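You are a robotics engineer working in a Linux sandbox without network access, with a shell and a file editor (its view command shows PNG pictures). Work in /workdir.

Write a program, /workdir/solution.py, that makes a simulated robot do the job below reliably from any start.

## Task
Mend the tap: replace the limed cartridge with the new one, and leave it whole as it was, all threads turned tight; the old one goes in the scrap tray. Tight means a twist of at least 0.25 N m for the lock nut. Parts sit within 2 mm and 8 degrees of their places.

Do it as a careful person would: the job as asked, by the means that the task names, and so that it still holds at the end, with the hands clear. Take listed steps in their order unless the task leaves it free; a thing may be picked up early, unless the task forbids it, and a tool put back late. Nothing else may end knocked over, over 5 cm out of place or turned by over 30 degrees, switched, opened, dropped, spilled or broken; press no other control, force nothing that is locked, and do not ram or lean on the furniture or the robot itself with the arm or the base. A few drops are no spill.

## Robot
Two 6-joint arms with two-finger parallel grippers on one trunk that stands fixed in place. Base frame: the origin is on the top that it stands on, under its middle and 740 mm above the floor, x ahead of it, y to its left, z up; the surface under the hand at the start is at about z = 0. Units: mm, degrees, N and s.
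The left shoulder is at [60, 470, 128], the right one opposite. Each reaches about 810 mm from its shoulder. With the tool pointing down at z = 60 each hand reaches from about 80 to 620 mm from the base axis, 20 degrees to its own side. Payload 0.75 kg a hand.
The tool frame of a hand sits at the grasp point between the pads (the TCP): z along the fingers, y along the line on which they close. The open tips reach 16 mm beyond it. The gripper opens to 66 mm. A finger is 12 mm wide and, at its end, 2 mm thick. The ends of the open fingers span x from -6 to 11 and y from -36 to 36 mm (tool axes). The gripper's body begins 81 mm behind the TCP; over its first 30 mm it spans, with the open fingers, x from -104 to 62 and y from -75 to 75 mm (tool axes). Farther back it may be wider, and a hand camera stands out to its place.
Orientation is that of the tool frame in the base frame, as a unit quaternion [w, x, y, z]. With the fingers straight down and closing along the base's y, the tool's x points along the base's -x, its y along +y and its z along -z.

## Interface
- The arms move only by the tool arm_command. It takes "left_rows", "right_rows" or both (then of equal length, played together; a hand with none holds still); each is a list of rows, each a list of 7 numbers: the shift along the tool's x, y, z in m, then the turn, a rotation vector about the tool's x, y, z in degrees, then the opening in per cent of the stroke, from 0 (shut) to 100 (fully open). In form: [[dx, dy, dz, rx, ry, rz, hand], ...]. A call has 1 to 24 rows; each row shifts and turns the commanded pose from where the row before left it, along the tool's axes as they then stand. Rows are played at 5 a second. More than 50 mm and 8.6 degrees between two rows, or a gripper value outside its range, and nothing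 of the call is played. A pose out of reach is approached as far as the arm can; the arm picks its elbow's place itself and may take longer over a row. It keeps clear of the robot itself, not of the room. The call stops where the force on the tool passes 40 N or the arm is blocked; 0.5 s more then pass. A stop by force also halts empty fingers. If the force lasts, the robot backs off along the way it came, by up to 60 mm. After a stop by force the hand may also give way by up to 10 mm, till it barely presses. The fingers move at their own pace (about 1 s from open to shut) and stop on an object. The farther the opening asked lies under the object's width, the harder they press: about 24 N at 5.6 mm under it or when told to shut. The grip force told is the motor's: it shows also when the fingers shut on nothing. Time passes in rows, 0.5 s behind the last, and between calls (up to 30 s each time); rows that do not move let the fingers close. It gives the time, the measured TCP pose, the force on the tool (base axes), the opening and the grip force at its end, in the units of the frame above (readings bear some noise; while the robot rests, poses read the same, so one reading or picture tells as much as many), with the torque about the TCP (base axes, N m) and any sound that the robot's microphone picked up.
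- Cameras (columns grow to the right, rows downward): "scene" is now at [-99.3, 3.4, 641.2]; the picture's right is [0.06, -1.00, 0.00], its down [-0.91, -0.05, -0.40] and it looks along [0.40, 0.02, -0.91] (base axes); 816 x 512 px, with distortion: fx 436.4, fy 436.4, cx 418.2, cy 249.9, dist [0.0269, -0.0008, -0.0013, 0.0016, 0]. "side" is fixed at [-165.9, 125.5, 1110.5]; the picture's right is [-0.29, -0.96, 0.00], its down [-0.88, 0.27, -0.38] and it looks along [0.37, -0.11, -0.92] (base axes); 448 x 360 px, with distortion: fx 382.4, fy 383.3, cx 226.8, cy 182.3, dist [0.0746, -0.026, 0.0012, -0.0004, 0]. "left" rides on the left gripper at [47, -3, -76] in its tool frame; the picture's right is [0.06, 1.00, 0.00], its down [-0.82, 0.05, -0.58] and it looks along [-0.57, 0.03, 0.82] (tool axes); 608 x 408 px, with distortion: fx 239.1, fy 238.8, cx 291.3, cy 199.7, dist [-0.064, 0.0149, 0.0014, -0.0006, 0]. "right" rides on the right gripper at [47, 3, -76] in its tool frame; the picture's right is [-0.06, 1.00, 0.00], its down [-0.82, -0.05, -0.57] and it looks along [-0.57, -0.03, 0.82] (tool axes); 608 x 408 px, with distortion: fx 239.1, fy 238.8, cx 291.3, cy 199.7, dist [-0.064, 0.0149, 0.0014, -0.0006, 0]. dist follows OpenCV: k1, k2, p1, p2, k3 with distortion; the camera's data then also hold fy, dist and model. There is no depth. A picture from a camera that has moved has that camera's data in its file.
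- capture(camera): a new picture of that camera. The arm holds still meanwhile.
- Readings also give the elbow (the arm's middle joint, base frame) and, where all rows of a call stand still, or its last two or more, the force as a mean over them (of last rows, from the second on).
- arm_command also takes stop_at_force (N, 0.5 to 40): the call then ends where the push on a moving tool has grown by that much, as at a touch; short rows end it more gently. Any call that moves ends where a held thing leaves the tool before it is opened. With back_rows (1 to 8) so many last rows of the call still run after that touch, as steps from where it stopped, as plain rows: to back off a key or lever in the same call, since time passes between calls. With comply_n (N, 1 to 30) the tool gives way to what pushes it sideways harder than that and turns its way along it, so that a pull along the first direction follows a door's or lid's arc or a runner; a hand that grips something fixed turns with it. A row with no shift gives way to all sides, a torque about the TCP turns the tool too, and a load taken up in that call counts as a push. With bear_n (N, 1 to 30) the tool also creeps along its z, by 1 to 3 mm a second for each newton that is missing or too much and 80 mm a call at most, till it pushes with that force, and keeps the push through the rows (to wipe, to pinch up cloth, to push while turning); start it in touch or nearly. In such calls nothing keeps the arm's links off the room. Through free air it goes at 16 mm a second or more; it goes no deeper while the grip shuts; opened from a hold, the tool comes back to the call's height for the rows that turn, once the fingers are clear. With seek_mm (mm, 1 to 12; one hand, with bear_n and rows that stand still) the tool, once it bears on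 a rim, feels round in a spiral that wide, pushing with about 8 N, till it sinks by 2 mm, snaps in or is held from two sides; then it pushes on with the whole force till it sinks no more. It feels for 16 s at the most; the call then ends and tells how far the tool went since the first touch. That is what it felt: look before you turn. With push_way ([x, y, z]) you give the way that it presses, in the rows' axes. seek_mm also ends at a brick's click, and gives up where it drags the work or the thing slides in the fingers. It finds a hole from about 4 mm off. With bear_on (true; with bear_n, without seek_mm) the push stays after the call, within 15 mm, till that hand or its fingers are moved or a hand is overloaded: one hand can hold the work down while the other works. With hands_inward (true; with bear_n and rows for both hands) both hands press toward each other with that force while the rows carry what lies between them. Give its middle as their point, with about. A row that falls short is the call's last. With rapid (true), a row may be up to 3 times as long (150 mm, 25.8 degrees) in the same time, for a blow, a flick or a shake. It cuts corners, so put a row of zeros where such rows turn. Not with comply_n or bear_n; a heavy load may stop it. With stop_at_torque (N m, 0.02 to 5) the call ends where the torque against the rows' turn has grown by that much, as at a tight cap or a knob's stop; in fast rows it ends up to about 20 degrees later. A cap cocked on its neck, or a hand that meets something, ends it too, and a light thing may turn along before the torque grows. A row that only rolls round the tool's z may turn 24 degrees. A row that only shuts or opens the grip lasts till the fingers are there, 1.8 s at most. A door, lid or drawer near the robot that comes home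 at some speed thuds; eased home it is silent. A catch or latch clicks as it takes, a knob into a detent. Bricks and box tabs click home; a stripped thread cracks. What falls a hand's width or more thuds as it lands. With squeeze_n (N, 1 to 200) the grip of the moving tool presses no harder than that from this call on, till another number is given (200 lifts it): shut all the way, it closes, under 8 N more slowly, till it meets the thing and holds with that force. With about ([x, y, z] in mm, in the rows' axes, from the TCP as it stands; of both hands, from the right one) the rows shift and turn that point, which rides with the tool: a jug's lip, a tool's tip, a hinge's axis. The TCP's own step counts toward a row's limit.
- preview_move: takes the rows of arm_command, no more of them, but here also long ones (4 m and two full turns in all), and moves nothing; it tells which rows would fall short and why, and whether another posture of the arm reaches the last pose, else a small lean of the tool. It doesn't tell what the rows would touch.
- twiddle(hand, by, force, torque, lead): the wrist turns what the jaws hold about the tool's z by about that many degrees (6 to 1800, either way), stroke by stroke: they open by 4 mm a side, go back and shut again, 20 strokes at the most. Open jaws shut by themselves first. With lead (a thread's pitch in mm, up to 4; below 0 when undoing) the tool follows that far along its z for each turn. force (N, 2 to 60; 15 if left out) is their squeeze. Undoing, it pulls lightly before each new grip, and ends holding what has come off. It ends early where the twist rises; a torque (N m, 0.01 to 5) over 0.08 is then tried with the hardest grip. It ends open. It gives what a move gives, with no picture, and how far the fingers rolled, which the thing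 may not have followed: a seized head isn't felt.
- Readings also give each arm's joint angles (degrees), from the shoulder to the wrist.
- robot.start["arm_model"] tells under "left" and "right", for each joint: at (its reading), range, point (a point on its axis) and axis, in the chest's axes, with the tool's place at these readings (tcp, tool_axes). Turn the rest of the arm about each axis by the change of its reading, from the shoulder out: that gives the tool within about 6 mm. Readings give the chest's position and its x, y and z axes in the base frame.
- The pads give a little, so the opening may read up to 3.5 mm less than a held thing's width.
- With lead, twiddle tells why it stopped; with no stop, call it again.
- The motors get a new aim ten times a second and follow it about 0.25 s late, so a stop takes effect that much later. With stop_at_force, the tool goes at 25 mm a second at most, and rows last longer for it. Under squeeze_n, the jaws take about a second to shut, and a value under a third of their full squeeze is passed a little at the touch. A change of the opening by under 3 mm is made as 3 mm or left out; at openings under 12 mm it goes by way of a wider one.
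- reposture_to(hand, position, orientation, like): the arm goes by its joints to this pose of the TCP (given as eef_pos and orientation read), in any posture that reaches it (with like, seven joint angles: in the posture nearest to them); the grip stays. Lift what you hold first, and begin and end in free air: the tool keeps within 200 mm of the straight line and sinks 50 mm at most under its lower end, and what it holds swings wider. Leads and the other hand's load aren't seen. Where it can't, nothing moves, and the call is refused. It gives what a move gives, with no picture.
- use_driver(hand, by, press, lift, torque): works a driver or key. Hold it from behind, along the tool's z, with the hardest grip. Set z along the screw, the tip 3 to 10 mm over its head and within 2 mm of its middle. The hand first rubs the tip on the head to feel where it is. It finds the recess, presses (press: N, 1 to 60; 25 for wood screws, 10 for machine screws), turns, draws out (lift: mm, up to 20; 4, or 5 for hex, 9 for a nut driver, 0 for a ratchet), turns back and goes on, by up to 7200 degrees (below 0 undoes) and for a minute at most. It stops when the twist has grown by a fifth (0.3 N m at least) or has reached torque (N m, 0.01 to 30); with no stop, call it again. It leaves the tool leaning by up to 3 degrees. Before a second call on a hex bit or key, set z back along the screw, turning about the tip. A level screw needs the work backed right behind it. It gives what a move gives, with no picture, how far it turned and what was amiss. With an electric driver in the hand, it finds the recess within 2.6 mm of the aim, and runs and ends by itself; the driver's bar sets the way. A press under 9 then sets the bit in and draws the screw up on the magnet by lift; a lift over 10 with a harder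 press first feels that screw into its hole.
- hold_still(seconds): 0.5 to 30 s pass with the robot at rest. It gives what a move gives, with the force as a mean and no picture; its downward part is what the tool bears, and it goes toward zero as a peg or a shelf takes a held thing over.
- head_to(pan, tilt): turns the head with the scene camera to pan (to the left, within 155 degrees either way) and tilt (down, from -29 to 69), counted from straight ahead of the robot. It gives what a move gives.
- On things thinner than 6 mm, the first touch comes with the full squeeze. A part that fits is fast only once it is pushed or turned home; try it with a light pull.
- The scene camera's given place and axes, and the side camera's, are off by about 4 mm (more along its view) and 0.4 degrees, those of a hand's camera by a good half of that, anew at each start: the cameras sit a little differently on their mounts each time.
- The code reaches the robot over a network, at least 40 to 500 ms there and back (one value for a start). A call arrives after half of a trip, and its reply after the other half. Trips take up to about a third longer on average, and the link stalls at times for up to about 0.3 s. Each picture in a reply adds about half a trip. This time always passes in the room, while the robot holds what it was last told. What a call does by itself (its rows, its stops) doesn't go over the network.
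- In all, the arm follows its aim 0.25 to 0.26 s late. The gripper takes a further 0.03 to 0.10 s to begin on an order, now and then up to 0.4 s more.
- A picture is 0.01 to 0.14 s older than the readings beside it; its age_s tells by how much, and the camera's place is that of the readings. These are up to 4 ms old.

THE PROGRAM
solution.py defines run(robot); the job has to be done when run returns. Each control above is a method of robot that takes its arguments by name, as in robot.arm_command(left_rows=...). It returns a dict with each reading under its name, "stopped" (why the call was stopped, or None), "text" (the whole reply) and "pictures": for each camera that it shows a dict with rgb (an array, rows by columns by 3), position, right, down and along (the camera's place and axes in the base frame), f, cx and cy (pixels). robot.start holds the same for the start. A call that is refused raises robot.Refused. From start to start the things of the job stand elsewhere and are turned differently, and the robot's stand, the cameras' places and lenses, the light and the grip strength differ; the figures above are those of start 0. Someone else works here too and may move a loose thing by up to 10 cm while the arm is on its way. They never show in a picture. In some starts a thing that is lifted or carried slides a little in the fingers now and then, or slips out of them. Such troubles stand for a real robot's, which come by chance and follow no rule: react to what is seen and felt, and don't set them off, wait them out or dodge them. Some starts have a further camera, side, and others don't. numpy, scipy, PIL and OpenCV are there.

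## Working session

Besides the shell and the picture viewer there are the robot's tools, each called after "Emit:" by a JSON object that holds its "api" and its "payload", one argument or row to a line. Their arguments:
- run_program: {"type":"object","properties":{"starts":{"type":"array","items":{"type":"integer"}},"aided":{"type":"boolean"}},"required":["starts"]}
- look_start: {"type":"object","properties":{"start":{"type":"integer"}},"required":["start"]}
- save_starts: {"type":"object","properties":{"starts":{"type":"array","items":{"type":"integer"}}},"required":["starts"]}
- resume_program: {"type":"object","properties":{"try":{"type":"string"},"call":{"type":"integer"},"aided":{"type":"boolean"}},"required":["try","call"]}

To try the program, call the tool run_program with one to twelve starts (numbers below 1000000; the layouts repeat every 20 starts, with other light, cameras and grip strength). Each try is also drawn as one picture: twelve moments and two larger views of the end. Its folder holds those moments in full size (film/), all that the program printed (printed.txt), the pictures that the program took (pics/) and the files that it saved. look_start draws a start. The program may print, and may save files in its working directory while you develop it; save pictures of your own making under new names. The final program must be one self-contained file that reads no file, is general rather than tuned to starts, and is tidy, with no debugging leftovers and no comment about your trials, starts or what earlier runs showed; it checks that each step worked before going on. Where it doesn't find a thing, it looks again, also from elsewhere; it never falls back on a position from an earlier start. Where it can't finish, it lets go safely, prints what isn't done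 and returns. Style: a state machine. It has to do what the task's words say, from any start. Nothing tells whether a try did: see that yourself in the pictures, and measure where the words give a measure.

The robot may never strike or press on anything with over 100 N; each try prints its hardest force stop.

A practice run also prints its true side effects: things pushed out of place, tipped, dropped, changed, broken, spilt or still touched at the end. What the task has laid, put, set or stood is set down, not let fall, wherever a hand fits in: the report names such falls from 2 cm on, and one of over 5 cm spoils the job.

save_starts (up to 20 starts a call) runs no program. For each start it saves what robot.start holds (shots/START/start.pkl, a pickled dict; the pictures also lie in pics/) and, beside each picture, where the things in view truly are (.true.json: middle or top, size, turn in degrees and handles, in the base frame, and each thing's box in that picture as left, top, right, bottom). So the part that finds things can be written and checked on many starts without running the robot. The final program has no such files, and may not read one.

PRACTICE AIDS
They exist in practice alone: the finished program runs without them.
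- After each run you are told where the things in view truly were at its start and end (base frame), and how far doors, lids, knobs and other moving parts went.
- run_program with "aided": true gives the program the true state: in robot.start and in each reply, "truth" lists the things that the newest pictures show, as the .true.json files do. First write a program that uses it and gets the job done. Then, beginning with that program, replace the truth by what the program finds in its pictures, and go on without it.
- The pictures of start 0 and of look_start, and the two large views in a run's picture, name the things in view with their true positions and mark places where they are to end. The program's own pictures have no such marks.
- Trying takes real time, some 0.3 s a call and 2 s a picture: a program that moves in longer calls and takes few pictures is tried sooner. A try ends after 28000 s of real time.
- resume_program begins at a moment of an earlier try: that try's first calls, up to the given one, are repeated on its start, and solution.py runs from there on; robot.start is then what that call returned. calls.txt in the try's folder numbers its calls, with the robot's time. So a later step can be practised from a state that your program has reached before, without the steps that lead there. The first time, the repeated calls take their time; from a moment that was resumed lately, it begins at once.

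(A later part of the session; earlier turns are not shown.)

```bash
cd /workdir && cat header.txt src/a_geom.py src/c_hand.py
```

```text
"""Mend the tap: take it apart, scrap the limed cartridge, put the new one in and build the tap up again."""
import itertools
import math
from dataclasses import dataclass

import cv2
import numpy as np
from scipy.ndimage import gaussian_filter1d, map_coordinates
from scipy.optimize import least_squares
from scipy.signal import fftconvolve
from scipy.spatial.transform import Rotation

# ---------------------------------------------------------------- geometry (mm, degrees)

UP = np.array([0.0, 0.0, 1.0])
inv = np.linalg.inv
norm = np.linalg.norm


def rot(vector):
    """Rotation matrix of a rotation vector."""
    return cv2.Rodrigues(np.radians(np.asarray(vector, float)))[0]


def rotvec(matrix):
    return Rotation.from_matrix(matrix).as_rotvec(degrees=True)


def frame(position=(0, 0, 0), axes=None):
    pose = np.eye(4)
    pose[:3, 3] = position
    if axes is not None:
        pose[:3, :3] = axes
    return pose


def nudge(six):
    """The pose of a shift and a rotation vector."""
    return frame(six[:3], rot(six[3:6]))


def apply(pose, points):
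    return np.asarray(points, float) @ pose[:3, :3].T + pose[:3, 3]


def squared_up(matrix):
    u, _, v = np.linalg.svd(matrix)
    return u @ v


def wrap(angle):
    return (angle + 180.0) % 360.0 - 180.0


def heading(vector):
    return math.degrees(math.atan2(vector[1], vector[0]))


def unit(angle):
    return np.array([math.cos(math.radians(angle)), math.sin(math.radians(angle)), 0.0])


def pointing_down(position, yaw, lean=0.0):
    """Tool pose with the fingers down; at yaw 0 the hand camera is on the robot's side."""
    return frame(position, rot([0, 0, yaw]) @ np.diag([-1.0, 1.0, -1.0]) @ rot([0, lean, 0]))


def yaw_of(pose):
    return wrap(heading(pose[:3, 1]) - 90.0)


def shifted(pose, by):
    return frame(by) @ pose


def at_height(pose, z):
    return shifted(pose, [0, 0, z - pose[2, 3]])


def turned(position, yaw):
    return frame(position, rot([0, 0, yaw]))


def levelled(pose):
    return turned(pose[:3, 3], yaw_of(pose))


def tilt_of(pose):
    return math.degrees(math.acos(min(1.0, abs(pose[2, 2]))))


def turn_between(pose, other):
    return norm(rotvec(pose[:3, :3].T @ other[:3, :3]))


def circle(radius, z, count=48):
    angle = np.linspace(0, 2 * np.pi, count, endpoint=False)
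    return np.c_[radius * np.cos(angle), radius * np.sin(angle), np.full(count, float(z))]


class Kinematics:
    """The six joints of one arm, from the robot's arm model."""

    def __init__(self, model, chest):
        self.used = [i for i, axis in enumerate(model["axis"]) if any(axis)]
        self.at = np.array(model["at"])[self.used]
        self.limits = np.array(model["range"])[self.used]
        self.points = np.array(model["point"])[self.used] + chest
        axes = np.array(model["axis"])[self.used]
        self.axes = axes / norm(axes, axis=1)[:, None]
        self.tool = frame(np.array(model["tcp"]) + chest, squared_up(np.array(model["tool_axes"]).T))
        self.shoulder = self.points[1]

    def chain(self, q):
        """The tool's pose, and each joint's place and axis."""
        pose, points, axes = np.eye(4), [], []
        for point, axis, angle in zip(self.points, self.axes, q - self.at):
            points.append(apply(pose, point))
            axes.append(pose[:3, :3] @ axis)
            turn = rot(axis * angle)
            pose = pose @ frame(point - turn @ point, turn)
        return pose @ self.tool, np.array(points), np.array(axes)

    def pose(self, q):
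        return self.chain(q)[0]

    def linear(self, q, goal):
        """The Jacobian at q and what is left to the goal."""
        pose, points, axes = self.chain(q)
        jacobian = np.vstack([np.radians(np.cross(axes, pose[:3, 3] - points)).T, axes.T])
        return jacobian, np.r_[goal[:3, 3] - pose[:3, 3], rotvec(goal[:3, :3] @ pose[:3, :3].T)]

    def solve(self, goal, q):
        """Joint angles near q that reach the goal, or None."""
        for _ in range(40):
            jacobian, left = self.linear(q, goal)
            if norm(left) < 0.005:
                inside = np.all(q > self.limits[:, 0] + 1) and np.all(q < self.limits[:, 1] - 1)
                return q if inside else None
            step = np.linalg.solve(jacobian.T @ jacobian + 1e-4 * np.eye(6), jacobian.T @ left)
            q = q + step * min(1.0, 20.0 / np.abs(step).max())
        return None


# ---------------------------------------------------------------- one arm

STROKE = 66.0
TIPS = 16.0          # how far the fingers reach beyond the TCP
PADS = np.array([1.5, 0.0, 10.0])   # the middle between the pads, in the tool frame
TRAVEL = 182.0       # TCP height at which the hand and its load clear the tap
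TRUNK_ROOM = 175.0   # the hand keeps this far from the trunk's axis on its way
ROLL_LIMIT = 160.0
FRICTION_PLAY = np.array([0.32, 0.50, 0.40, 0.06, 0.06, 0.28])   # command lead that a joint needs to move
JOINT_GIVE = np.array([0.72, 0.72, 0.72, 1.4, 1.4, 4.0])         # degrees of lead for each N m that friction shows
PUSH_SHARE = np.array([0.26, 0.26, 0.26, 1.0, 1.0, 1.0])         # a push on the tool takes this share of that lead
CAMERA_MOUNT = {"left": nudge([47.0, -2.7, -75.65, -28.1, -26.48, 83.59]),
                "right": nudge([47.0, 2.75, -75.1, -26.93, -28.55, 90.2])}
MOUNT_PLAY = np.array([1.2, 1.2, 2.5, 0.25, 0.25, 0.25])


class Trouble(Exception):
    """A step that did not work."""


class Slip(Trouble):
    """A part got away from the fingers."""


def hand_points(opening):
    """Points round the two tapering fingers, the camera, the gripper's body and the wrist (tool frame)."""
    fingers = [[x, side * y, TIPS - up] for side in (-1, 1) for up in range(0, 98, 12)
               for x in (-5 - 0.13 * up, 10 + 0.32 * up) for y in (opening / 2, opening / 2 + 3 + 0.42 * up)]
    body = [[x, y, z] for x in np.linspace(-104, 72, 8) for y in np.linspace(-75, 75, 7) for z in (-81, -111)]
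    camera = [[x, y, -62.0] for x in (40, 72) for y in (-22, 22)]
    wrist = [circle(55, z, 8) for z in range(-110, -261, -30)]
    return np.vstack([fingers, body, camera, *wrist])


class Hand:
    """An arm that is told true poses: it makes up for joint offsets and friction."""

    def __init__(self, robot, side):
        self.robot, self.side = robot, side
        self.arm = Kinematics(robot.start["arm_model"][side], np.array(robot.start["chest position"]))
        self.offsets = np.zeros(6)
        self.mount = CAMERA_MOUNT[side]
        self.fingers = None   # a picture of the open fingers, and their edges in it
        self.doubt = 12.0     # how far the height of what its camera sees may be off
        self.load = None      # the part that it holds,
        self.clasp = 0.0      # and the opening that it took it with
        self.read(robot.start)
        self.lead = np.zeros(6)
        self.opening = min(STROKE, self.width + 0.5)

    def read(self, reply):
        def value(name):
            return np.array(reply[f"{self.side}_{name}"], float)

        self.reply = reply
        w, x, y, z = value("orientation")
        told = frame(value("eef_pos"), Rotation.from_quat([x, y, z, w]).as_matrix())
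        angles = value("joint angles")[self.arm.used]
        jacobian, left = self.arm.linear(angles, told)
        weight = np.array([8.0, 8, 8, 20, 20, 20])
        self.q = angles + np.linalg.lstsq(np.vstack([jacobian * weight[:, None], 25 * np.eye(6)]),
                                          np.r_[left * weight, np.zeros(6)], rcond=None)[0]
        self.force, self.moment = value("force"), value("moment")
        self.width = float(value("gripper_width"))

    @property
    def pose(self):
        return self.arm.pose(self.q + self.offsets)

    @property
    def position(self):
        return self.pose[:3, 3]

    @property
    def cruise(self):
        """The height at which the hand and its load clear the tap."""
        return TRAVEL if self.load is None else max(TRAVEL, 114 + self.load.held[2, 3])

    def correct_height(self, by):
        """Take the hand to be that much higher than was thought."""
        self.offsets = self.arm.solve(shifted(self.pose, by * UP), self.q + self.offsets) - self.q

    def felt_lead(self):
        """How far each joint's command lies ahead of the joint, from the motors' torque."""
        _, points, axes = self.arm.chain(self.q)
        torque = (axes * (np.cross((points[4] - points) / 1000, self.force) + self.moment)).sum(1)
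        lead = JOINT_GIVE * np.abs(torque)
        return -np.sign(torque) * np.maximum(np.minimum(lead, FRICTION_PLAY), PUSH_SHARE * lead)

    def reckon(self, lead):
        """Trust a reckoned lead, within the friction's play, unless the torque shows a push."""
        felt = self.felt_lead()
        pushed = np.abs(felt) > FRICTION_PLAY + 0.6 * PUSH_SHARE
        self.lead = np.where(pushed, felt, np.clip(lead, -FRICTION_PLAY, FRICTION_PLAY))

    def look(self):
        """A picture from the hand's camera, taken when the arm has come to rest."""
        command = self.q + self.lead
        self.read(self.robot.hold_still(seconds=1.0))
        self.lead = command - self.q
        view = View(self.robot.capture(camera=self.side)["pictures"][self.side], self.pose @ self.mount)
        view.q = self.q
        view.hide_fingers(self.mount, self.width)
        return view

    def mount_errors(self, change, scale=0.5):
        """How badly a change of the camera's mount fits the fingers' edges and the mount's play."""
        view, edges = self.fingers
        errors = edge_errors(view, CAMERA_MOUNT[self.side] @ nudge(change), edges)
        return np.r_[tempered(errors, scale), 0.4 * change / MOUNT_PLAY]

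    def find_mount(self):
        """Find out how the camera sits on the hand, from where it sees the open fingers."""
        self.grip(STROKE)
        view, change = self.look(), np.zeros(6)
        for reach in (14, 6, 2.5):
            self.fingers = view, finger_edges(view, CAMERA_MOUNT[self.side] @ nudge(change), STROKE, reach)
            change = least_squares(self.mount_errors, change, args=(reach / 4,)).x
        self.mount = CAMERA_MOUNT[self.side] @ nudge(change)

    def joints_for(self, goal):
        """Joint readings for a true pose, with the wrist's roll in its range; None if out of reach."""
        q = self.q + self.offsets
        swing = wrap(heading(goal[:3, 3] - self.arm.shoulder) - heading(self.position - self.arm.shoulder))
        turn = wrap(yaw_of(goal) - yaw_of(self.pose))
        q[0] += swing * np.sign(self.arm.axes[0, 2])
        q[5] = wrap(q[5] + (turn - swing) * np.sign(self.arm.axes[5, 2]))
        q = self.arm.solve(goal, q)
        return None if q is None or q[2] < 14 else q - self.offsets

    def reaches(self, goal):
        """Whether the hand gets to the goal, and can come down to it, without leaning and with roll to spare."""
        joints = [self.joints_for(shifted(goal, z * UP)) for z in (0, 45)]
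        return all(q is not None and abs(q[5]) < ROLL_LIMIT for q in joints)

    def joints_leaning(self, goal):
        """Joint readings for the goal, with the tool leaning outwards by as little as it takes to get there."""
        axis = np.cross(unit(heading(goal[:3, 3] - self.arm.shoulder)), UP)
        for lean in range(0, 31, 2):
            q = self.joints_for(frame(goal[:3, 3], rot(lean * axis) @ goal[:3, :3]))
            if q is not None:
                return q
        return None

    def path(self, goals, step):
        """Joint readings along straight lines through the goals, or in a bow round the trunk."""
        q, pose, path = self.q, self.pose, []
        for goal in goals:
            end = self.joints_leaning(goal)
            if end is None:
                raise Trouble("a place is out of reach")
            shift = goal[:3, 3] - pose[:3, 3]
            count = max(1, math.ceil(norm(shift) / step), math.ceil(np.abs(end - q).max() / 6.0))
            room = min(TRUNK_ROOM, norm(pose[:2, 3]), norm(goal[:2, 3]))
            for i in range(1, count + 1):
                between, place = q + (end - q) * i / count, pose[:3, 3] + shift * i / count
                place[:2] *= max(1.0, room / norm(place[:2]))
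                axes = self.arm.pose(between + self.offsets)[:3, :3]
                straight = self.arm.solve(frame(place, axes), between + self.offsets)
                path.append(between if straight is None else straight - self.offsets)
            q, pose = end, goal
        return path

    def send(self, rows, opening=None, **options):
        """Play rows, and then move the fingers if an opening is given. Returns why it stopped, if it did."""
        rows = [[*map(float, row), float(100 * self.opening / STROKE)] for row in rows]
        if opening is not None:
            self.opening = float(min(STROKE, opening))
            rows += [[0.0] * 6 + [100 * self.opening / STROKE]] * 2
        self.read(self.robot.arm_command(**{f"{self.side}_rows": rows}, **options))
        self.lead = np.zeros(6) if "bear_n" in options else self.felt_lead()
        stopped = self.reply["stopped"]
        if self.load is not None and (self.width < 0.85 * self.clasp or "left the tool" in str(stopped)):
            raise Slip(f"the {self.load.name} slipped")
        return stopped or next((name for name in self.reply if "out of reach" in name), None)

    def play(self, commands, **options):
        """Play joint commands as rows."""
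        aim, rows, reached = self.q + self.lead, [], []
        for command in commands:
            for parts in itertools.count(1):
                stations = [aim + (command - aim) * i / parts for i in range(parts + 1)]
                steps = [inv(self.arm.pose(a)) @ self.arm.pose(b) for a, b in zip(stations, stations[1:])]
                if all(norm(s[:3, 3]) < 49 and norm(rotvec(s[:3, :3])) < 8.5 for s in steps):
                    break
            rows += [[*(s[:3, 3] / 1000), *rotvec(s[:3, :3])] for s in steps]
            reached += stations[1:]
            aim = command
        for first in range(0, len(rows), 24):
            stopped = self.send(rows[first:first + 24], **options)
            if stopped:
                return stopped
        self.lead = aim - self.q
        return None

    def move(self, *goals, step=30.0, **options):
        """Go through the goals, each joint's command leading it by its friction. Returns why it stopped."""
        start, mark, way = self.q, self.q.copy(), np.zeros(6)
        lead, commands = np.clip(self.lead, -FRICTION_PLAY, FRICTION_PLAY), []
        for q in self.path(goals, step):
            moves = np.abs(q - mark) > 0.04
            way[moves], mark[moves] = np.sign(q - mark)[moves], q[moves]
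            commands.append(q + np.where(way == 0, lead, way * FRICTION_PLAY))
        stopped = self.play(commands, **options)
        if not stopped:
            followed = (self.q - start) * way > 0.03
            self.reckon(self.lead + 0.6 * followed * (way * FRICTION_PLAY - self.lead))
        return stopped

    def feel(self, goal, force=12.0, step=8.0):
        """Go slowly to the goal, more firmly after a stop, which friction may cause. Returns whether it got there."""
        way = np.sign(goal[2, 3] - self.position[2])
        for more in (0, 3, 7, 12):
            before = self.position
            stopped = self.move(goal, step=step, stop_at_force=force + more)
            if not stopped or (more > 3 and norm(self.position - before) < 2):
                break
        return way * (goal[2, 3] - self.position[2]) < (4 if stopped else 9)

    def aimed(self, q, point, aim):
        """The command for the joints q, with the wrist, which has little friction, steering a point over the aim."""
        pose, points, axes = self.arm.chain(q + self.offsets)
        tip = apply(pose, point)
        sway = np.radians(np.cross(axes[3:5], tip - points[3:5]))[:, :2].T
        command = q + self.lead
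        command[3:5] = q[3:5] + np.linalg.solve(sway, (aim - tip)[:2])
        return command

    def lower(self, aim, point=(0, 0, 0)):
        """Let a point of the tool sink to the aim in small steps. Returns whether it got there without resting."""
        behind, free = 0.0, np.clip(abs(self.force[2]), 2.0, 8.0)
        for step in range(30):
            tip = apply(self.pose, point)
            drop = np.clip(tip[2] - aim[2], 0, 2.5)
            if drop < 0.7 and (step > 1 or norm((tip - aim)[:2]) < 0.6):
                return True
            q = self.arm.solve(shifted(self.pose, -drop * UP), self.q + self.offsets)
            if q is None or self.play([self.aimed(q - self.offsets, point, aim)] * 2):
                break
            sunk = tip[2] - apply(self.pose, point)[2]
            behind = max(0.0, behind + drop - sunk)
            if behind > 13 or (behind > 2.5 and sunk < 0.6 and self.force[2] > free + 5):
                break
        return False

    def grope(self, aim, point, radius, twist):
        """Rub a point of the tool lightly round the aim in a spiral, and roll the wrist there and back."""
        commands = []
        for i in range(1, 24):
            q = self.q + [0, 0, 0, 0, 0, twist * math.sin(2 * math.pi * i / 23)]
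            commands.append(self.aimed(q, point, aim + radius * min(i / 16, (23 - i) / 7) * unit(52 * i)))
        self.play(commands, bear_n=1.8)
        self.lead = np.zeros(6)

    def rise(self, z=None):
        """Go straight up to that height, or else to the one for travelling."""
        goal = at_height(self.pose, z or self.cruise)
        if goal[2, 3] - self.position[2] > 8 and self.move(shifted(self.pose, 6 * UP), goal, step=10):
            raise Trouble("the hand is held down")

    def travel(self, goal):
        """Rise, and go across to the goal, or to above it if it is too low to travel to."""
        self.rise()
        goal = at_height(goal, max(goal[2, 3], self.cruise))
        if self.move(goal, goal) and norm(self.position - goal[:3, 3]) > 12:
            raise Trouble("the hand was stopped on its way")

    def bear(self, force, depth, **options):
        """Creep down, by about that depth at the most, till the tool presses with that force."""
        self.send([[0.0] * 6] * min(24, 2 + math.ceil(depth / 3)), bear_n=force, **options)

    def roll(self, by, rate, **options):
        """Turn the wrist, clockwise as seen from above. Returns why it stopped, if it did."""
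        count = math.ceil(abs(by) / rate)
        for first in range(0, count, 24):
            stopped = self.send([[0, 0, 0, 0, 0, by / count]] * min(24, count - first), **options)
            if stopped:
                return stopped
        return None

    def grip(self, opening):
        """Move the fingers. Before they take or let go, the command's lead is taken back, lest the arm creep on."""
        command = self.q if 0 in (opening, self.opening) else self.q + self.lead
        self.play([command], opening=opening)
        self.reckon(command - self.q)
```

```bash
cd /workdir && cat src/d_parts.py
```

```text
# ---------------------------------------------------------------- the parts and how they look

QUARTER_TURN = ((0, 42, 40), (0, 42, -50))
LEAN_OVER = ((0, 42, 0), (0, 42, -50))
# The wrist swings the lever's handle under its hub; standing on the handle's end, it then turns on in the fingers.
LEVER_FLIP = ((0, 105, 40), (0, 105, -70), (0, 80, -70), (21, 64, -50), (36, 45, -30), (45, 24, -10), (45, 24, -36))


def pads_at(x, z, lean, turn=0.0):
    """The tool's pose in a part's frame, from the place of the middle between its pads."""
    return pointing_down([x, 0, z], 180 + turn, lean) @ frame(-PADS)


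@dataclass(eq=False)
class Form:
    """A part as it rests one way up. Its frame is under its middle; upright and in place, it lies as the tap's does."""

    name: str
    radius: float
    height: float
    grip: float              # height of the TCP over its foot when it is held
    width: float             # what the gripper reads then
    shape: tuple = None      # its outer wall, and the circles of its bore from the top down, as (radius, height)
    cap: tuple = None        # the wall of a narrower cap on top, which has a square stem between the dots
    dots: tuple = None       # distance and height of its red and blue dot; the red one is towards y
    pieces: list = None      # if it has neither shape nor dots: the corners of its convex pieces
    handle: float = 0.0      # how far along x a handle or stem stands out
    tipped: int = 0          # how far it has tipped over
    swing: tuple = ()        # the way of the pads, as (x, z, lean), that turns it back,
    becomes: int = 0         # and which of the part's forms it has then
    edge: int = 0            # if it stands on its edge: the side of y that its foot faces, and that the pads swing to

    def grasp(self, turn=0.0, lean=0.0):
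        """The tool's pose in the part's frame, with the part in the middle of the pads."""
        return pads_at(0, self.grip - PADS[2], lean, turn)

    def station(self, x, z, lean):
        """The tool's pose in the part's frame at a station of its swing."""
        if self.edge:
            return frame([0, self.edge * x, z], rot([self.edge * lean, 0, 0])) @ pads_at(0, 0, 0)
        return pads_at(x, z, lean)

    def righting(self):
        """The tool's poses from taking a fallen part to standing it down again."""
        (_, _, first), (x, _, last) = self.swing[0], self.swing[-1]
        return [self.grasp(0, first), *itertools.starmap(self.station, self.swing), self.station(x, 22, last)]

    def footprint(self):
        handle = [[x, y, 15.0] for x in np.linspace(0, self.handle, 7) for y in (-9, 9)]
        return np.vstack([circle(self.radius, 0.0, 12), handle])


class Part:
    """A part of the tap: where it is, and in which of its forms. The first of them is the upright one."""

    def __init__(self, seat, catch, slack, *forms, place="tap"):
        self.forms, self.form = forms, forms[0]
        self.seat = seat      # height of its foot when it is in place
        self.catch = catch    # height of its foot where it may catch on the way there
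        self.slack = slack    # this close to its seat, there is nothing more for it to catch on
        self.place = place    # tap, loose on the tap, hand, table, tray or unknown
        self.pose = None      # in the base frame, when it is not in a hand
        self.held = None      # in the tool frame, when it is

    def __getattr__(self, name):
        return getattr(self.form, name)


def lathed(wall):
    return np.vstack([circle(radius, height, 32) for radius, height in wall])


def on_its_side(name, width, middle, *walls):
    """The form of a turned part that lies on its first wall, with that height of it over the frame's origin."""
    radius = max(walls[0])[0]
    pose = frame(radius * UP, rot([0, -90, 0])) @ frame(-middle * UP)
    return Form(name, radius, 2 * radius, radius + 11, width, pieces=[apply(pose, lathed(wall)) for wall in walls],
                handle=middle - walls[-1][-1][1], tipped=90, swing=QUARTER_TURN)


def on_its_edge(name, radius, thickness, pieces, side, handle=0.0, dip=0.0):
    """The form of a disc that stands on its rim with its foot to that side of y, and a handle's end on the table."""
    pose = frame(radius * UP, rot([0, -dip, 0]) @ rot([90 * side, 0, 0])) @ frame(-thickness / 2 * UP)
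    return Form(name, radius, 2 * radius, radius + 14, thickness, pieces=[apply(pose, piece) for piece in pieces],
                handle=handle, tipped=90, swing=LEAN_OVER, edge=side)


def cup_forms(name, radius, height, grip, width, wall, bore, hollow):
    """The forms of a part that is open below; hollow is its bore as seen from there."""
    overturned = [(r, height - z) for r, z in wall], hollow
    return (Form(name, radius, height, grip, width, (wall, bore)), on_its_side(name, width, height / 2, wall),
            Form(name, radius, height, height / 2 + 11, width, overturned, tipped=180, swing=QUARTER_TURN, becomes=1))


def cartridge_forms(name, grip):
    body, cap, stem = [(17.5, 4.5), (17.5, 40.5), (16.5, 41.5)], [(12.05, 41.5), (12.05, 61.55)], [(5, 61.55), (5, 80)]
    return (Form(name, 17.5, 80, grip, 22.6, (body, []), cap, dots=(16, 61.55)),
            on_its_side(name, 34, 23, body, cap, stem))


def lever_forms(name):
    hub = lathed([(22, 0), (22, 20), (19, 23), (10, 26)])
    handle = [[x, y, z + up] for x, half, z in ((-20, 8.5, 17), (-89, 9.5, 28)) for y in (-half, half) for up in (0, 5)]
    overturned = frame(26 * UP, rot([0, -184, 0]))
    pieces = [apply(overturned, hub), apply(overturned, handle)]
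    return (Form(name, 22, 33, 20.5, 43, dots=(9.88, 26.5), handle=-90),
            Form(name, 22, 28, 25, 43, pieces=pieces, handle=90, tipped=180, swing=LEVER_FLIP),
            *(on_its_edge(name, 22, 26, [hub, handle], side, -90, 8) for side in (1, -1)))


def ring_forms(name):
    wall, bore = [(17.25, 0), (17.25, 8.7)], [(12.6, 8.7), (12.6, 0)]
    return Form(name, 17.5, 9, 19.5, 34, (wall, bore)), on_its_edge(name, 17.25, 8.7, [lathed(wall)], 1)


def tap_parts():
    """Lever, dome cover, lock nut, pressure ring, limed cartridge and new cartridge."""
    dome = ([(26.85, 0), (26.5, 28.4), (25.6, 31.3), (24.8, 33.8), (23.3, 35.7)],
            [(12.9, 39.2), (12.9, 32.3), (24.75, 0)], [(24.75, 39), (12.9, 6.7)])
    nut = [(23.7, 0), (23.7, 29), (22.7, 30)], [(12.66, 30), (20.85, 0)], [(20.85, 30), (12.66, 4)]
    return [Part(115.7, 133, 7.0, *lever_forms("lever")),
            Part(76.4, 108, 4.5, *cup_forms("dome cover", 27, 39, 31, 53, *dome)),
            Part(78, 90, 4.5, *cup_forms("lock nut", 24, 30, 24, 47, *nut)),
            Part(95, 114.6, 4.5, *ring_forms("pressure ring")),
            Part(54, 87, 2.5, *cartridge_forms("limed cartridge", 65)),
            Part(54, 87, 2.5, *cartridge_forms("new cartridge", 64), place="table")]


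def flat_grid(centre, half, pitch):
    """Points of a level square round the centre; x goes with the columns and y with the rows."""
    span = np.arange(-half, half + pitch / 2, pitch)
    x, y = np.meshgrid(span, span)
    return np.stack([x, y, 0 * x], -1) + centre


DOT_RADIUS = 2.15
STEM_HALF = 4.2


def tinted_spots(view, camera, grid, shiny=False):
    """For red and for blue: that tint on a level grid, and its dot-sized blobs as (strength, row, column).

    On a matt face the tint is weighed against the light there; on a shiny one, dark and bright are only reflections.
    """
    pixels = view.project(grid, camera)
    red, green, blue = (sample(part, pixels) + 4 for part in (view.red, view.green, view.blue))
    tints = np.array([red - np.maximum(green, blue), blue - np.maximum(red, green)])
    tints /= 3 * np.median(view.grey) if shiny else red + green + blue
    size, spots = DOT_RADIUS / norm(grid[0, 1] - grid[0, 0]), []
    for tint in np.maximum(tints, 0) * view.inside(pixels, 1):
        blob = blurred(tint, 0.5 * size) - blurred(tint, 1.3 * size)
        peaks = np.argwhere((blob == cv2.dilate(blob, np.ones((9, 9)))) & (blob > 0.025))
        spots.append([(blob[r, c], r, c) for r, c in peaks])
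    return tints, spots


def find_dots(view, camera, part, reach):
    """The pixels of a part's red and blue dot, near the frame's origin; None if they are not there."""
    def paired(red, blue):
        if abs(norm(red - blue) / apart - 1) > 0.2:
            return False
        from_blue = norm(grid - blue, axis=2) / DOT_RADIUS
        face = (norm(grid - (red + blue) / 2, axis=2) < 0.65 * apart) & (from_blue > 1.5)
        plain, bluest = np.percentile(tints[1][face], [40, 96])
        return bluest - plain < 0.5 * (tints[1][from_blue < 0.6].mean() - plain)

    apart, level = part.dots
    grid = flat_grid(level * UP, reach + apart / 2 + 2 * DOT_RADIUS, max(0.25, reach / 200))
    tints, (reds, blues) = tinted_spots(view, camera, grid, shiny=part.cap is None)
    pairs = [(min(a[0], b[0]) + 0.2 * (a[0] + b[0]), a, b) for a in reds for b in blues
             if paired(grid[a[1:]], grid[b[1:]])]
    if not pairs:
        return None
    found = []
    for tint, (_, r, c) in zip(tints, max(pairs)[1:]):
        middle = grid[r, c]
        for _ in range(3):
            near = norm(grid - middle, axis=2) < 1.35 * DOT_RADIUS
            top = np.percentile(tint[near], 85)
            weight = np.clip(tint - 0.35 * top, 0, 0.3 * top) * near
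            middle = (grid * weight[..., None]).sum((0, 1)) / (weight.sum() + 1e-9)
        found.append(view.project(middle, camera))
    return np.array(found)


def turned_outline(wall, bore, eye, count):
    """Points on the outline of a turned shape, their tangents, and which of them the eye sees."""
    radial = circle(1.0, 0.0, count)
    r, z = np.array(wall, float).T
    k = ((r - (radial @ eye)[:, None]) / (eye[2] - z)).argmax(1)
    points, seen = [radial * r[k, None] + UP * z[k, None]], [np.ones(count, bool)]
    for i, (radius, height) in enumerate(bore):
        points.append(circle(radius, height, count))
        seen.append(np.ones(count, bool))
        for opening, level in bore[:i]:
            passing = points[-1] + (eye - points[-1]) * (level - height) / (eye[2] - height)
            seen[-1] &= norm(passing[:, :2], axis=1) < opening - 0.5
    return np.vstack(points), np.tile(np.cross(radial, UP), (len(points), 1)), np.concatenate(seen)


def behind(points, eye, half, low, high, order=2):
    """Which points a post on the axis hides from the eye; it is round, or square with an infinite order."""
    share = np.maximum(np.linspace(low, high, 6)[:, None] - points[:, 2], 0) / (eye[2] - points[:, 2])
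    return (norm((points + (eye - points) * share[..., None])[..., :2], order, axis=-1) < half).any(0)


def silhouette(pieces, eye):
    """Points round each of some convex pieces, their tangents, and which of them lie on the outline of the whole."""
    def flat(points):
        return (points[:, :2] + (points - eye)[:, :2] * points[:, 2:] / (eye[2] - points[:, 2:])).astype(np.float32)

    hulls = [piece[cv2.convexHull(flat(piece), returnPoints=False)[:, 0]] for piece in pieces]
    outlines = []
    for hull in hulls:
        ring = np.vstack([hull, hull[:1]])
        way = np.r_[0, np.cumsum(norm(np.diff(flat(ring), axis=0), axis=1))]
        before, after = (np.transpose([np.interp(np.arange(1, way[-1] - 1, 3) + by, way, values) for values in ring.T])
                         for by in (-0.5, 0.5))
        points, others = (before + after) / 2, [flat(other) for other in hulls if other is not hull]
        seen = [all(cv2.pointPolygonTest(other, point.tolist(), True) < -0.5 for other in others)
                for point in flat(points)]
        outlines.append((points, after - before, seen))
    return map(np.concatenate, zip(*outlines))


def outline(part, eye, count=60, with_dots=True):
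    """Points on a part's outline (its frame), their tangents, and which of them the eye sees."""
    if part.pieces:
        return silhouette(part.pieces, eye)
    points, tangents, seen = turned_outline(*part.shape, eye, count)
    if part.cap is None:
        return points, tangents, seen
    (radius, low), (_, high) = part.cap
    pieces = [(points, tangents, ~behind(points, eye, radius + 0.7, low, high)),
              turned_outline(part.cap, [], eye, count)]
    for side in (1, -1) if with_dots else ():
        dot, along, whole = turned_outline([(DOT_RADIUS, high)], [], eye, 12)
        pieces.append((dot + [0, side * part.dots[0] / 2, 0], along, whole))
    points, tangents, seen = map(np.concatenate, zip(*pieces))
    return points, tangents, seen & ~behind(points, eye, STEM_HALF + 0.7, high, part.height, np.inf)


def contrast(view, pixels, across, sigma):
    """How sharply the colour changes across the outline at these pixels."""
    du, dv = view.slopes(sigma)
    flat = pixels.reshape(-1, pixels.shape[-2], 2).astype(np.float32)
    du, dv = (cv2.remap(part, flat, None, cv2.INTER_LINEAR).reshape(*pixels.shape[:-1], 3) for part in (du, dv))
    return norm(du * across[..., :1] + dv * across[..., 1:], axis=-1)


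def box_of_shifts(reach, pitch):
    """All shifts within reach along the three axes."""
    spans = [pitch * np.arange(-(far // pitch), far // pitch + 1) for far in reach]
    return np.stack(np.meshgrid(*spans), -1).reshape(-1, 3)


def outline_scores(view, camera, part, pose, shifts):
    """How well a part's outline lies on edges, for each shift from that pose."""
    local = inv(pose) @ camera
    points, tangents, seen = outline(part, local[:3, 3], 40, with_dots=False)
    pixels, across = across_outline(view, local, points[seen] + shifts[:, None], tangents[seen])
    before, sharp, after = (contrast(view, pixels + by * across, across, 1.0) for by in (-2.5, 0.0, 2.5))
    shown = view.shows(pixels)
    ridges = shown * np.maximum(0, sharp - 0.4 * (before + after)) / (sharp + 0.25)
    return ridges.sum(1) / np.maximum(shown.sum(1), 0.75 * seen.sum())


def fit_outline(view, camera, part, pose, leeway):
    """Draw a part's pose to its edges in the picture; leeway is how far each of its six values may be off.

    Returns the pose and the share of the outline that lies on edges.
    """
    change = np.zeros(6)
    for reach in (4.0, 2.5, 1.5):
        local = inv(pose @ nudge(change)) @ camera
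        points, tangents, seen = outline(part, local[:3, 3])
        start, across = across_outline(view, local, points, tangents)
        seen &= view.shows(start)
        steps = np.arange(-reach - 0.25, reach + 0.3, 0.25)
        sharp = contrast(view, start[:, None] + steps[None, :, None] * across[:, None], across[:, None], 0.8)
        sharp = gaussian_filter1d(sharp, 1.5, axis=1)
        peaks = (sharp[:, 1:-1] > sharp[:, :-2]) & (sharp[:, 1:-1] >= sharp[:, 2:]) & (sharp[:, 1:-1] > 0.12)
        k = (peaks * np.sqrt(sharp[:, 1:-1]) * (1.5 - (steps[1:-1] / reach) ** 2)).argmax(1) + 1
        good = peaks.any(1) & seen
        weight = np.minimum(1.0, sharp[np.arange(len(k)), k] / 0.8)[:, None]
        edges = points[good], (start + steps[k, None] * across)[good], (across * weight)[good]
        change = least_squares(lambda x: np.r_[tempered(edge_errors(view, inv(pose @ nudge(x)) @ camera, edges), 0.5),
                                               x / leeway], change).x
    pose = pose @ nudge(change)
    return pose, np.sum(np.abs(edge_errors(view, inv(pose) @ camera, edges)) < 0.7) / max(1, seen.sum())


def looks_like(view, camera, part, pose):
    """Whether the top of a thing at that pose has the part's colour; overturned, a hollow shows dark."""
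    def seen(image, points, share):
        return np.percentile(sample(image, view.project(points, inv(pose) @ camera)), share)

    if part.pieces:
        face = circle(4 if part.edge else 8, part.height - 4)
    else:
        radius, height = part.cap[0] if part.cap else part.shape[1][0]
        face = circle(radius + (3 if part.cap else 1.5 if part.tipped else 2.3), height)
    if view.shows(view.project(face, inv(pose) @ camera)).mean() < 0.3:
        return False
    vivid, brass = seen(view.vividness, face, 65) > 0.1, seen(view.blueness, face, 50) < -0.22
    table = seen(view.grey, circle(part.radius + 12, 0), 70)
    light = seen(view.grey, face, 70) / table
    if part.tipped == 180 and part.name != "lock nut":
        hollow = lathed([(r, 26) for r in (1, 2, 3)] if part.pieces else [(r, part.height) for r in (16, 18, 20, 22)])
        return not (brass or vivid) and seen(view.grey, hollow, 30) < 0.7 * table
    return {"lock nut": brass, "pressure ring": light < 0.6 and not brass, "new cartridge": vivid,
            "limed cartridge": not vivid and (bool(part.cap) or (light > 1.1 and not brass))}.get(part.name, not brass)


def sight_dots(view, camera, part, guess, reach, doubt):
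    """A part's pose from its dots; their distance tells its height, where the guess may be off by doubt."""
    apart, level = part.dots
    local = inv(guess) @ camera
    pixels = find_dots(view, local, part, reach)
    if pixels is None:
        return None
    red, blue = view.on_level(pixels, level, local)
    depth = local[2, 3] - level
    blur = 0.3 * depth / norm(pixels[0] - pixels[1])
    higher = depth * (1 - apart / norm(red - blue))
    if abs(higher) > 3.5 * math.hypot(doubt, blur):
        return None
    red, blue = view.on_level(pixels, level + higher * doubt ** 2 / (doubt ** 2 + blur ** 2), local)
    return guess @ turned((red + blue) / 2 - level * UP, heading(red - blue) - 90)


def sight_round(view, camera, part, guess, reach, doubt, tilts=(0,)):
    """A round part's pose from its outline; tilts about its y are tried, and refined if there are several."""
    shifts = box_of_shifts((reach, reach, min(4, 1.5 * doubt) * (reach < 50)), max(0.7, min(1.6, reach / 7)))
    best = 0.0, guess
    for tilt in tilts:
        pose = guess @ frame(part.grip * UP, rot([0, tilt, 0])) @ frame(-part.grip * UP)
        scores = outline_scores(view, camera, part, pose, shifts)
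        if scores.max() > best[0]:
            best = scores.max(), pose @ frame(shifts[scores.argmax()])
    leeway = np.array([3, 3, doubt, 0.5, 2.0 if len(tilts) > 1 else 0.3, 0.1])
    pose, share = fit_outline(view, camera, part, best[1], leeway)
    return pose if best[0] > 0.24 and share > 0.45 else None


def cartridge_guesses(view, camera, part, reach, doubt):
    """Scored poses of a cartridge near the frame's origin, each from one dot and the outline round it."""
    apart, level = part.dots
    grid = flat_grid(level * UP, reach + apart, max(0.25, reach / 200))
    dots = {side: [(spot[0], grid[spot[1:]]) for spot in sorted(same)[-3:]]
            for side, same in zip((1, -1), tinted_spots(view, camera, grid)[1])}
    leans = [lean for lean in box_of_shifts((19, 19, 0), 6.2) if norm(lean) < 21]
    for side, lean in itertools.product(dots, leans):
        for strength, dot in dots[side]:
            pose = frame(dot, rot(lean)) @ frame(-level * UP)
            ray = (camera[:3, 3] - dot) @ rot(lean)
            nearer = box_of_shifts((0, 0, 1.3 * doubt), 0.035 * ray[2])[:, 2:] * ray / ray[2]
            inwards = np.tile(circle(apart / 2, 0.0, 48), (len(nearer), 1))
            shifts = inwards + np.repeat(nearer, 48, 0)
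            opposite = view.on_level(view.project(apply(pose, shifts + inwards + level * UP), camera), level, camera)
            paired = np.any([norm(opposite - other, axis=1) < 2 for _, other in dots[-side]], axis=0)
            scores = outline_scores(view, camera, part, pose, shifts) + 0.12 * paired
            k = scores.argmax()
            score = scores[k] + min(0.2, strength) - 0.002 * norm(lean)
            yield score, pose @ turned(shifts[k], heading(side * inwards[k]) + 90)


def sight_cartridge(view, camera, part, guess, reach, doubt):
    """A cartridge's pose. Its foot is narrow, so it may lean, and its stem may hide one of the dots."""
    local, best = inv(guess) @ camera, (0.0, None)
    guesses = sorted(cartridge_guesses(view, local, part, reach, doubt), key=lambda entry: -entry[0])
    for _, pose in guesses[:8]:
        pose, share = fit_outline(view, local, part, pose, np.array([4, 4, doubt, 3, 3, 8]))
        score = outline_scores(view, local, part, pose, np.zeros((1, 3)))[0] + share - 0.004 * tilt_of(pose)
        near = norm(apply(pose, part.grip * UP)[:2]) < 1.4 * reach
        if score > best[0] and near and looks_like(view, local, part, pose):
            best = score, guess @ pose
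    return best[1] if best[0] > 0.9 else None


def fallen_guesses(view, camera, part, reach):
    """Scored poses of a fallen part near the frame's origin, one for each way that it may be turned."""
    level, half = part.radius, 2 * math.ceil(max(abs(part.handle), part.radius) / 2 + 8)
    grid = flat_grid(level * UP, 2 * math.ceil(reach / 2) + half, 2)
    pixels = view.project(grid, camera)
    colours = np.sqrt(cv2.remap(view.rgb, pixels.astype(np.float32), None, cv2.INTER_LINEAR) + 4)
    along_y, along_x = np.gradient(blurred(colours, 0.6), axis=(0, 1))
    edges = ((along_x + 1j * along_y) ** 2).sum(2)
    edges *= view.shows(pixels) / (np.abs(edges) + 0.15)
    for yaw in range(0, 360, 6):
        pose = turned((0, 0, 0), yaw)
        points, tangents, seen = silhouette(part.pieces, apply(inv(pose), camera[:3, 3]))
        start, end = (view.on_level(view.project(apply(pose, ends[seen]), camera), level, camera)
                      for ends in (points, points + tangents))
        template = np.zeros((half + 1, half + 1), complex)
        columns, rows = np.clip(np.round((start[:, :2] + half) / 2).astype(int), 0, half).T
        np.add.at(template, (rows, columns), -np.exp(-2j * np.arctan2(*(end - start).T[1::-1])) / seen.sum())
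        scores = fftconvolve(edges, template[::-1, ::-1], "valid").real
        row, column = np.unravel_index(scores.argmax(), scores.shape)
        yield scores.max(), shifted(pose, grid[row + half // 2, column + half // 2] - level * UP)


def sight_fallen(view, camera, part, guess, reach, doubt):
    """The pose of a part that lies on its side or on its back, turned any way."""
    def likeliest(centre, within):
        scored = sorted(fallen_guesses(view, shifted(local, -centre), part, within), key=lambda entry: -entry[0])
        scored = [(score, shifted(pose, centre)) for score, pose in scored]
        return [(score, pose) for score, pose in scored if looks_like(view, local, part, pose)][:4]

    local, best = inv(guess) @ camera, (0.0, None)
    guesses = likeliest(np.zeros(3), reach)
    if guesses and reach > 20:
        guesses = likeliest(guesses[0][1][:3, 3], 14)
    for score, pose in guesses:
        if score > min(0.46, 0.2 + reach / 150):
            pose, share = fit_outline(view, local, part, pose, np.array([4, 4, doubt + 1, 0.3, 2, 8]))
            if share > 0.55 and share + score > best[0]:
                best = share + score, guess @ pose
    return best[1]


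def stood_up(part, pose):
    """The pose of a part that is turned upright about its grip."""
    return turned(apply(pose, part.grip * UP) - part.grip * UP, yaw_of(pose))


def sight(view, camera, part, guess, reach, doubt):
    """The pose of a resting part near the guess, in the frame that the camera's pose is given in; or None."""
    method = sight_fallen if part.pieces else sight_cartridge if part.cap else sight_dots if part.dots else sight_round
    pose = method(view, camera, part, stood_up(part, guess), reach, doubt)
    return pose if pose is None or tilt_of(pose) > 6 else stood_up(part, pose)


def identify(view, forms, guess, doubt):
    """Which of a part's forms rests round about the guess, and its pose; or None twice. The lever's dots settle it."""
    found = [(0.0, None, None)]
    for form in forms:
        pose = sight(view, view.pose, form, guess, 60 if form.pieces else 110, doubt)
        if pose is not None and form.dots and not form.cap:
            return form, pose
        if pose is not None and looks_like(view, view.pose, form, pose):
            score = outline_scores(view, view.pose, form, pose, np.zeros((1, 3)))[0]
            found.append((score + (form.tipped == 180) * (0.04 if form.pieces else 0.1), form, pose))
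    return max(found, key=lambda entry: entry[0])[1:]


def agree(form, pose, other, doubt):
    """Whether two sightings of a part show it at the same place, and turned the same way."""
    return norm(apply(pose - other, form.height / 2 * UP)[:2]) < 4 + doubt and turn_between(pose, other) < 20
```

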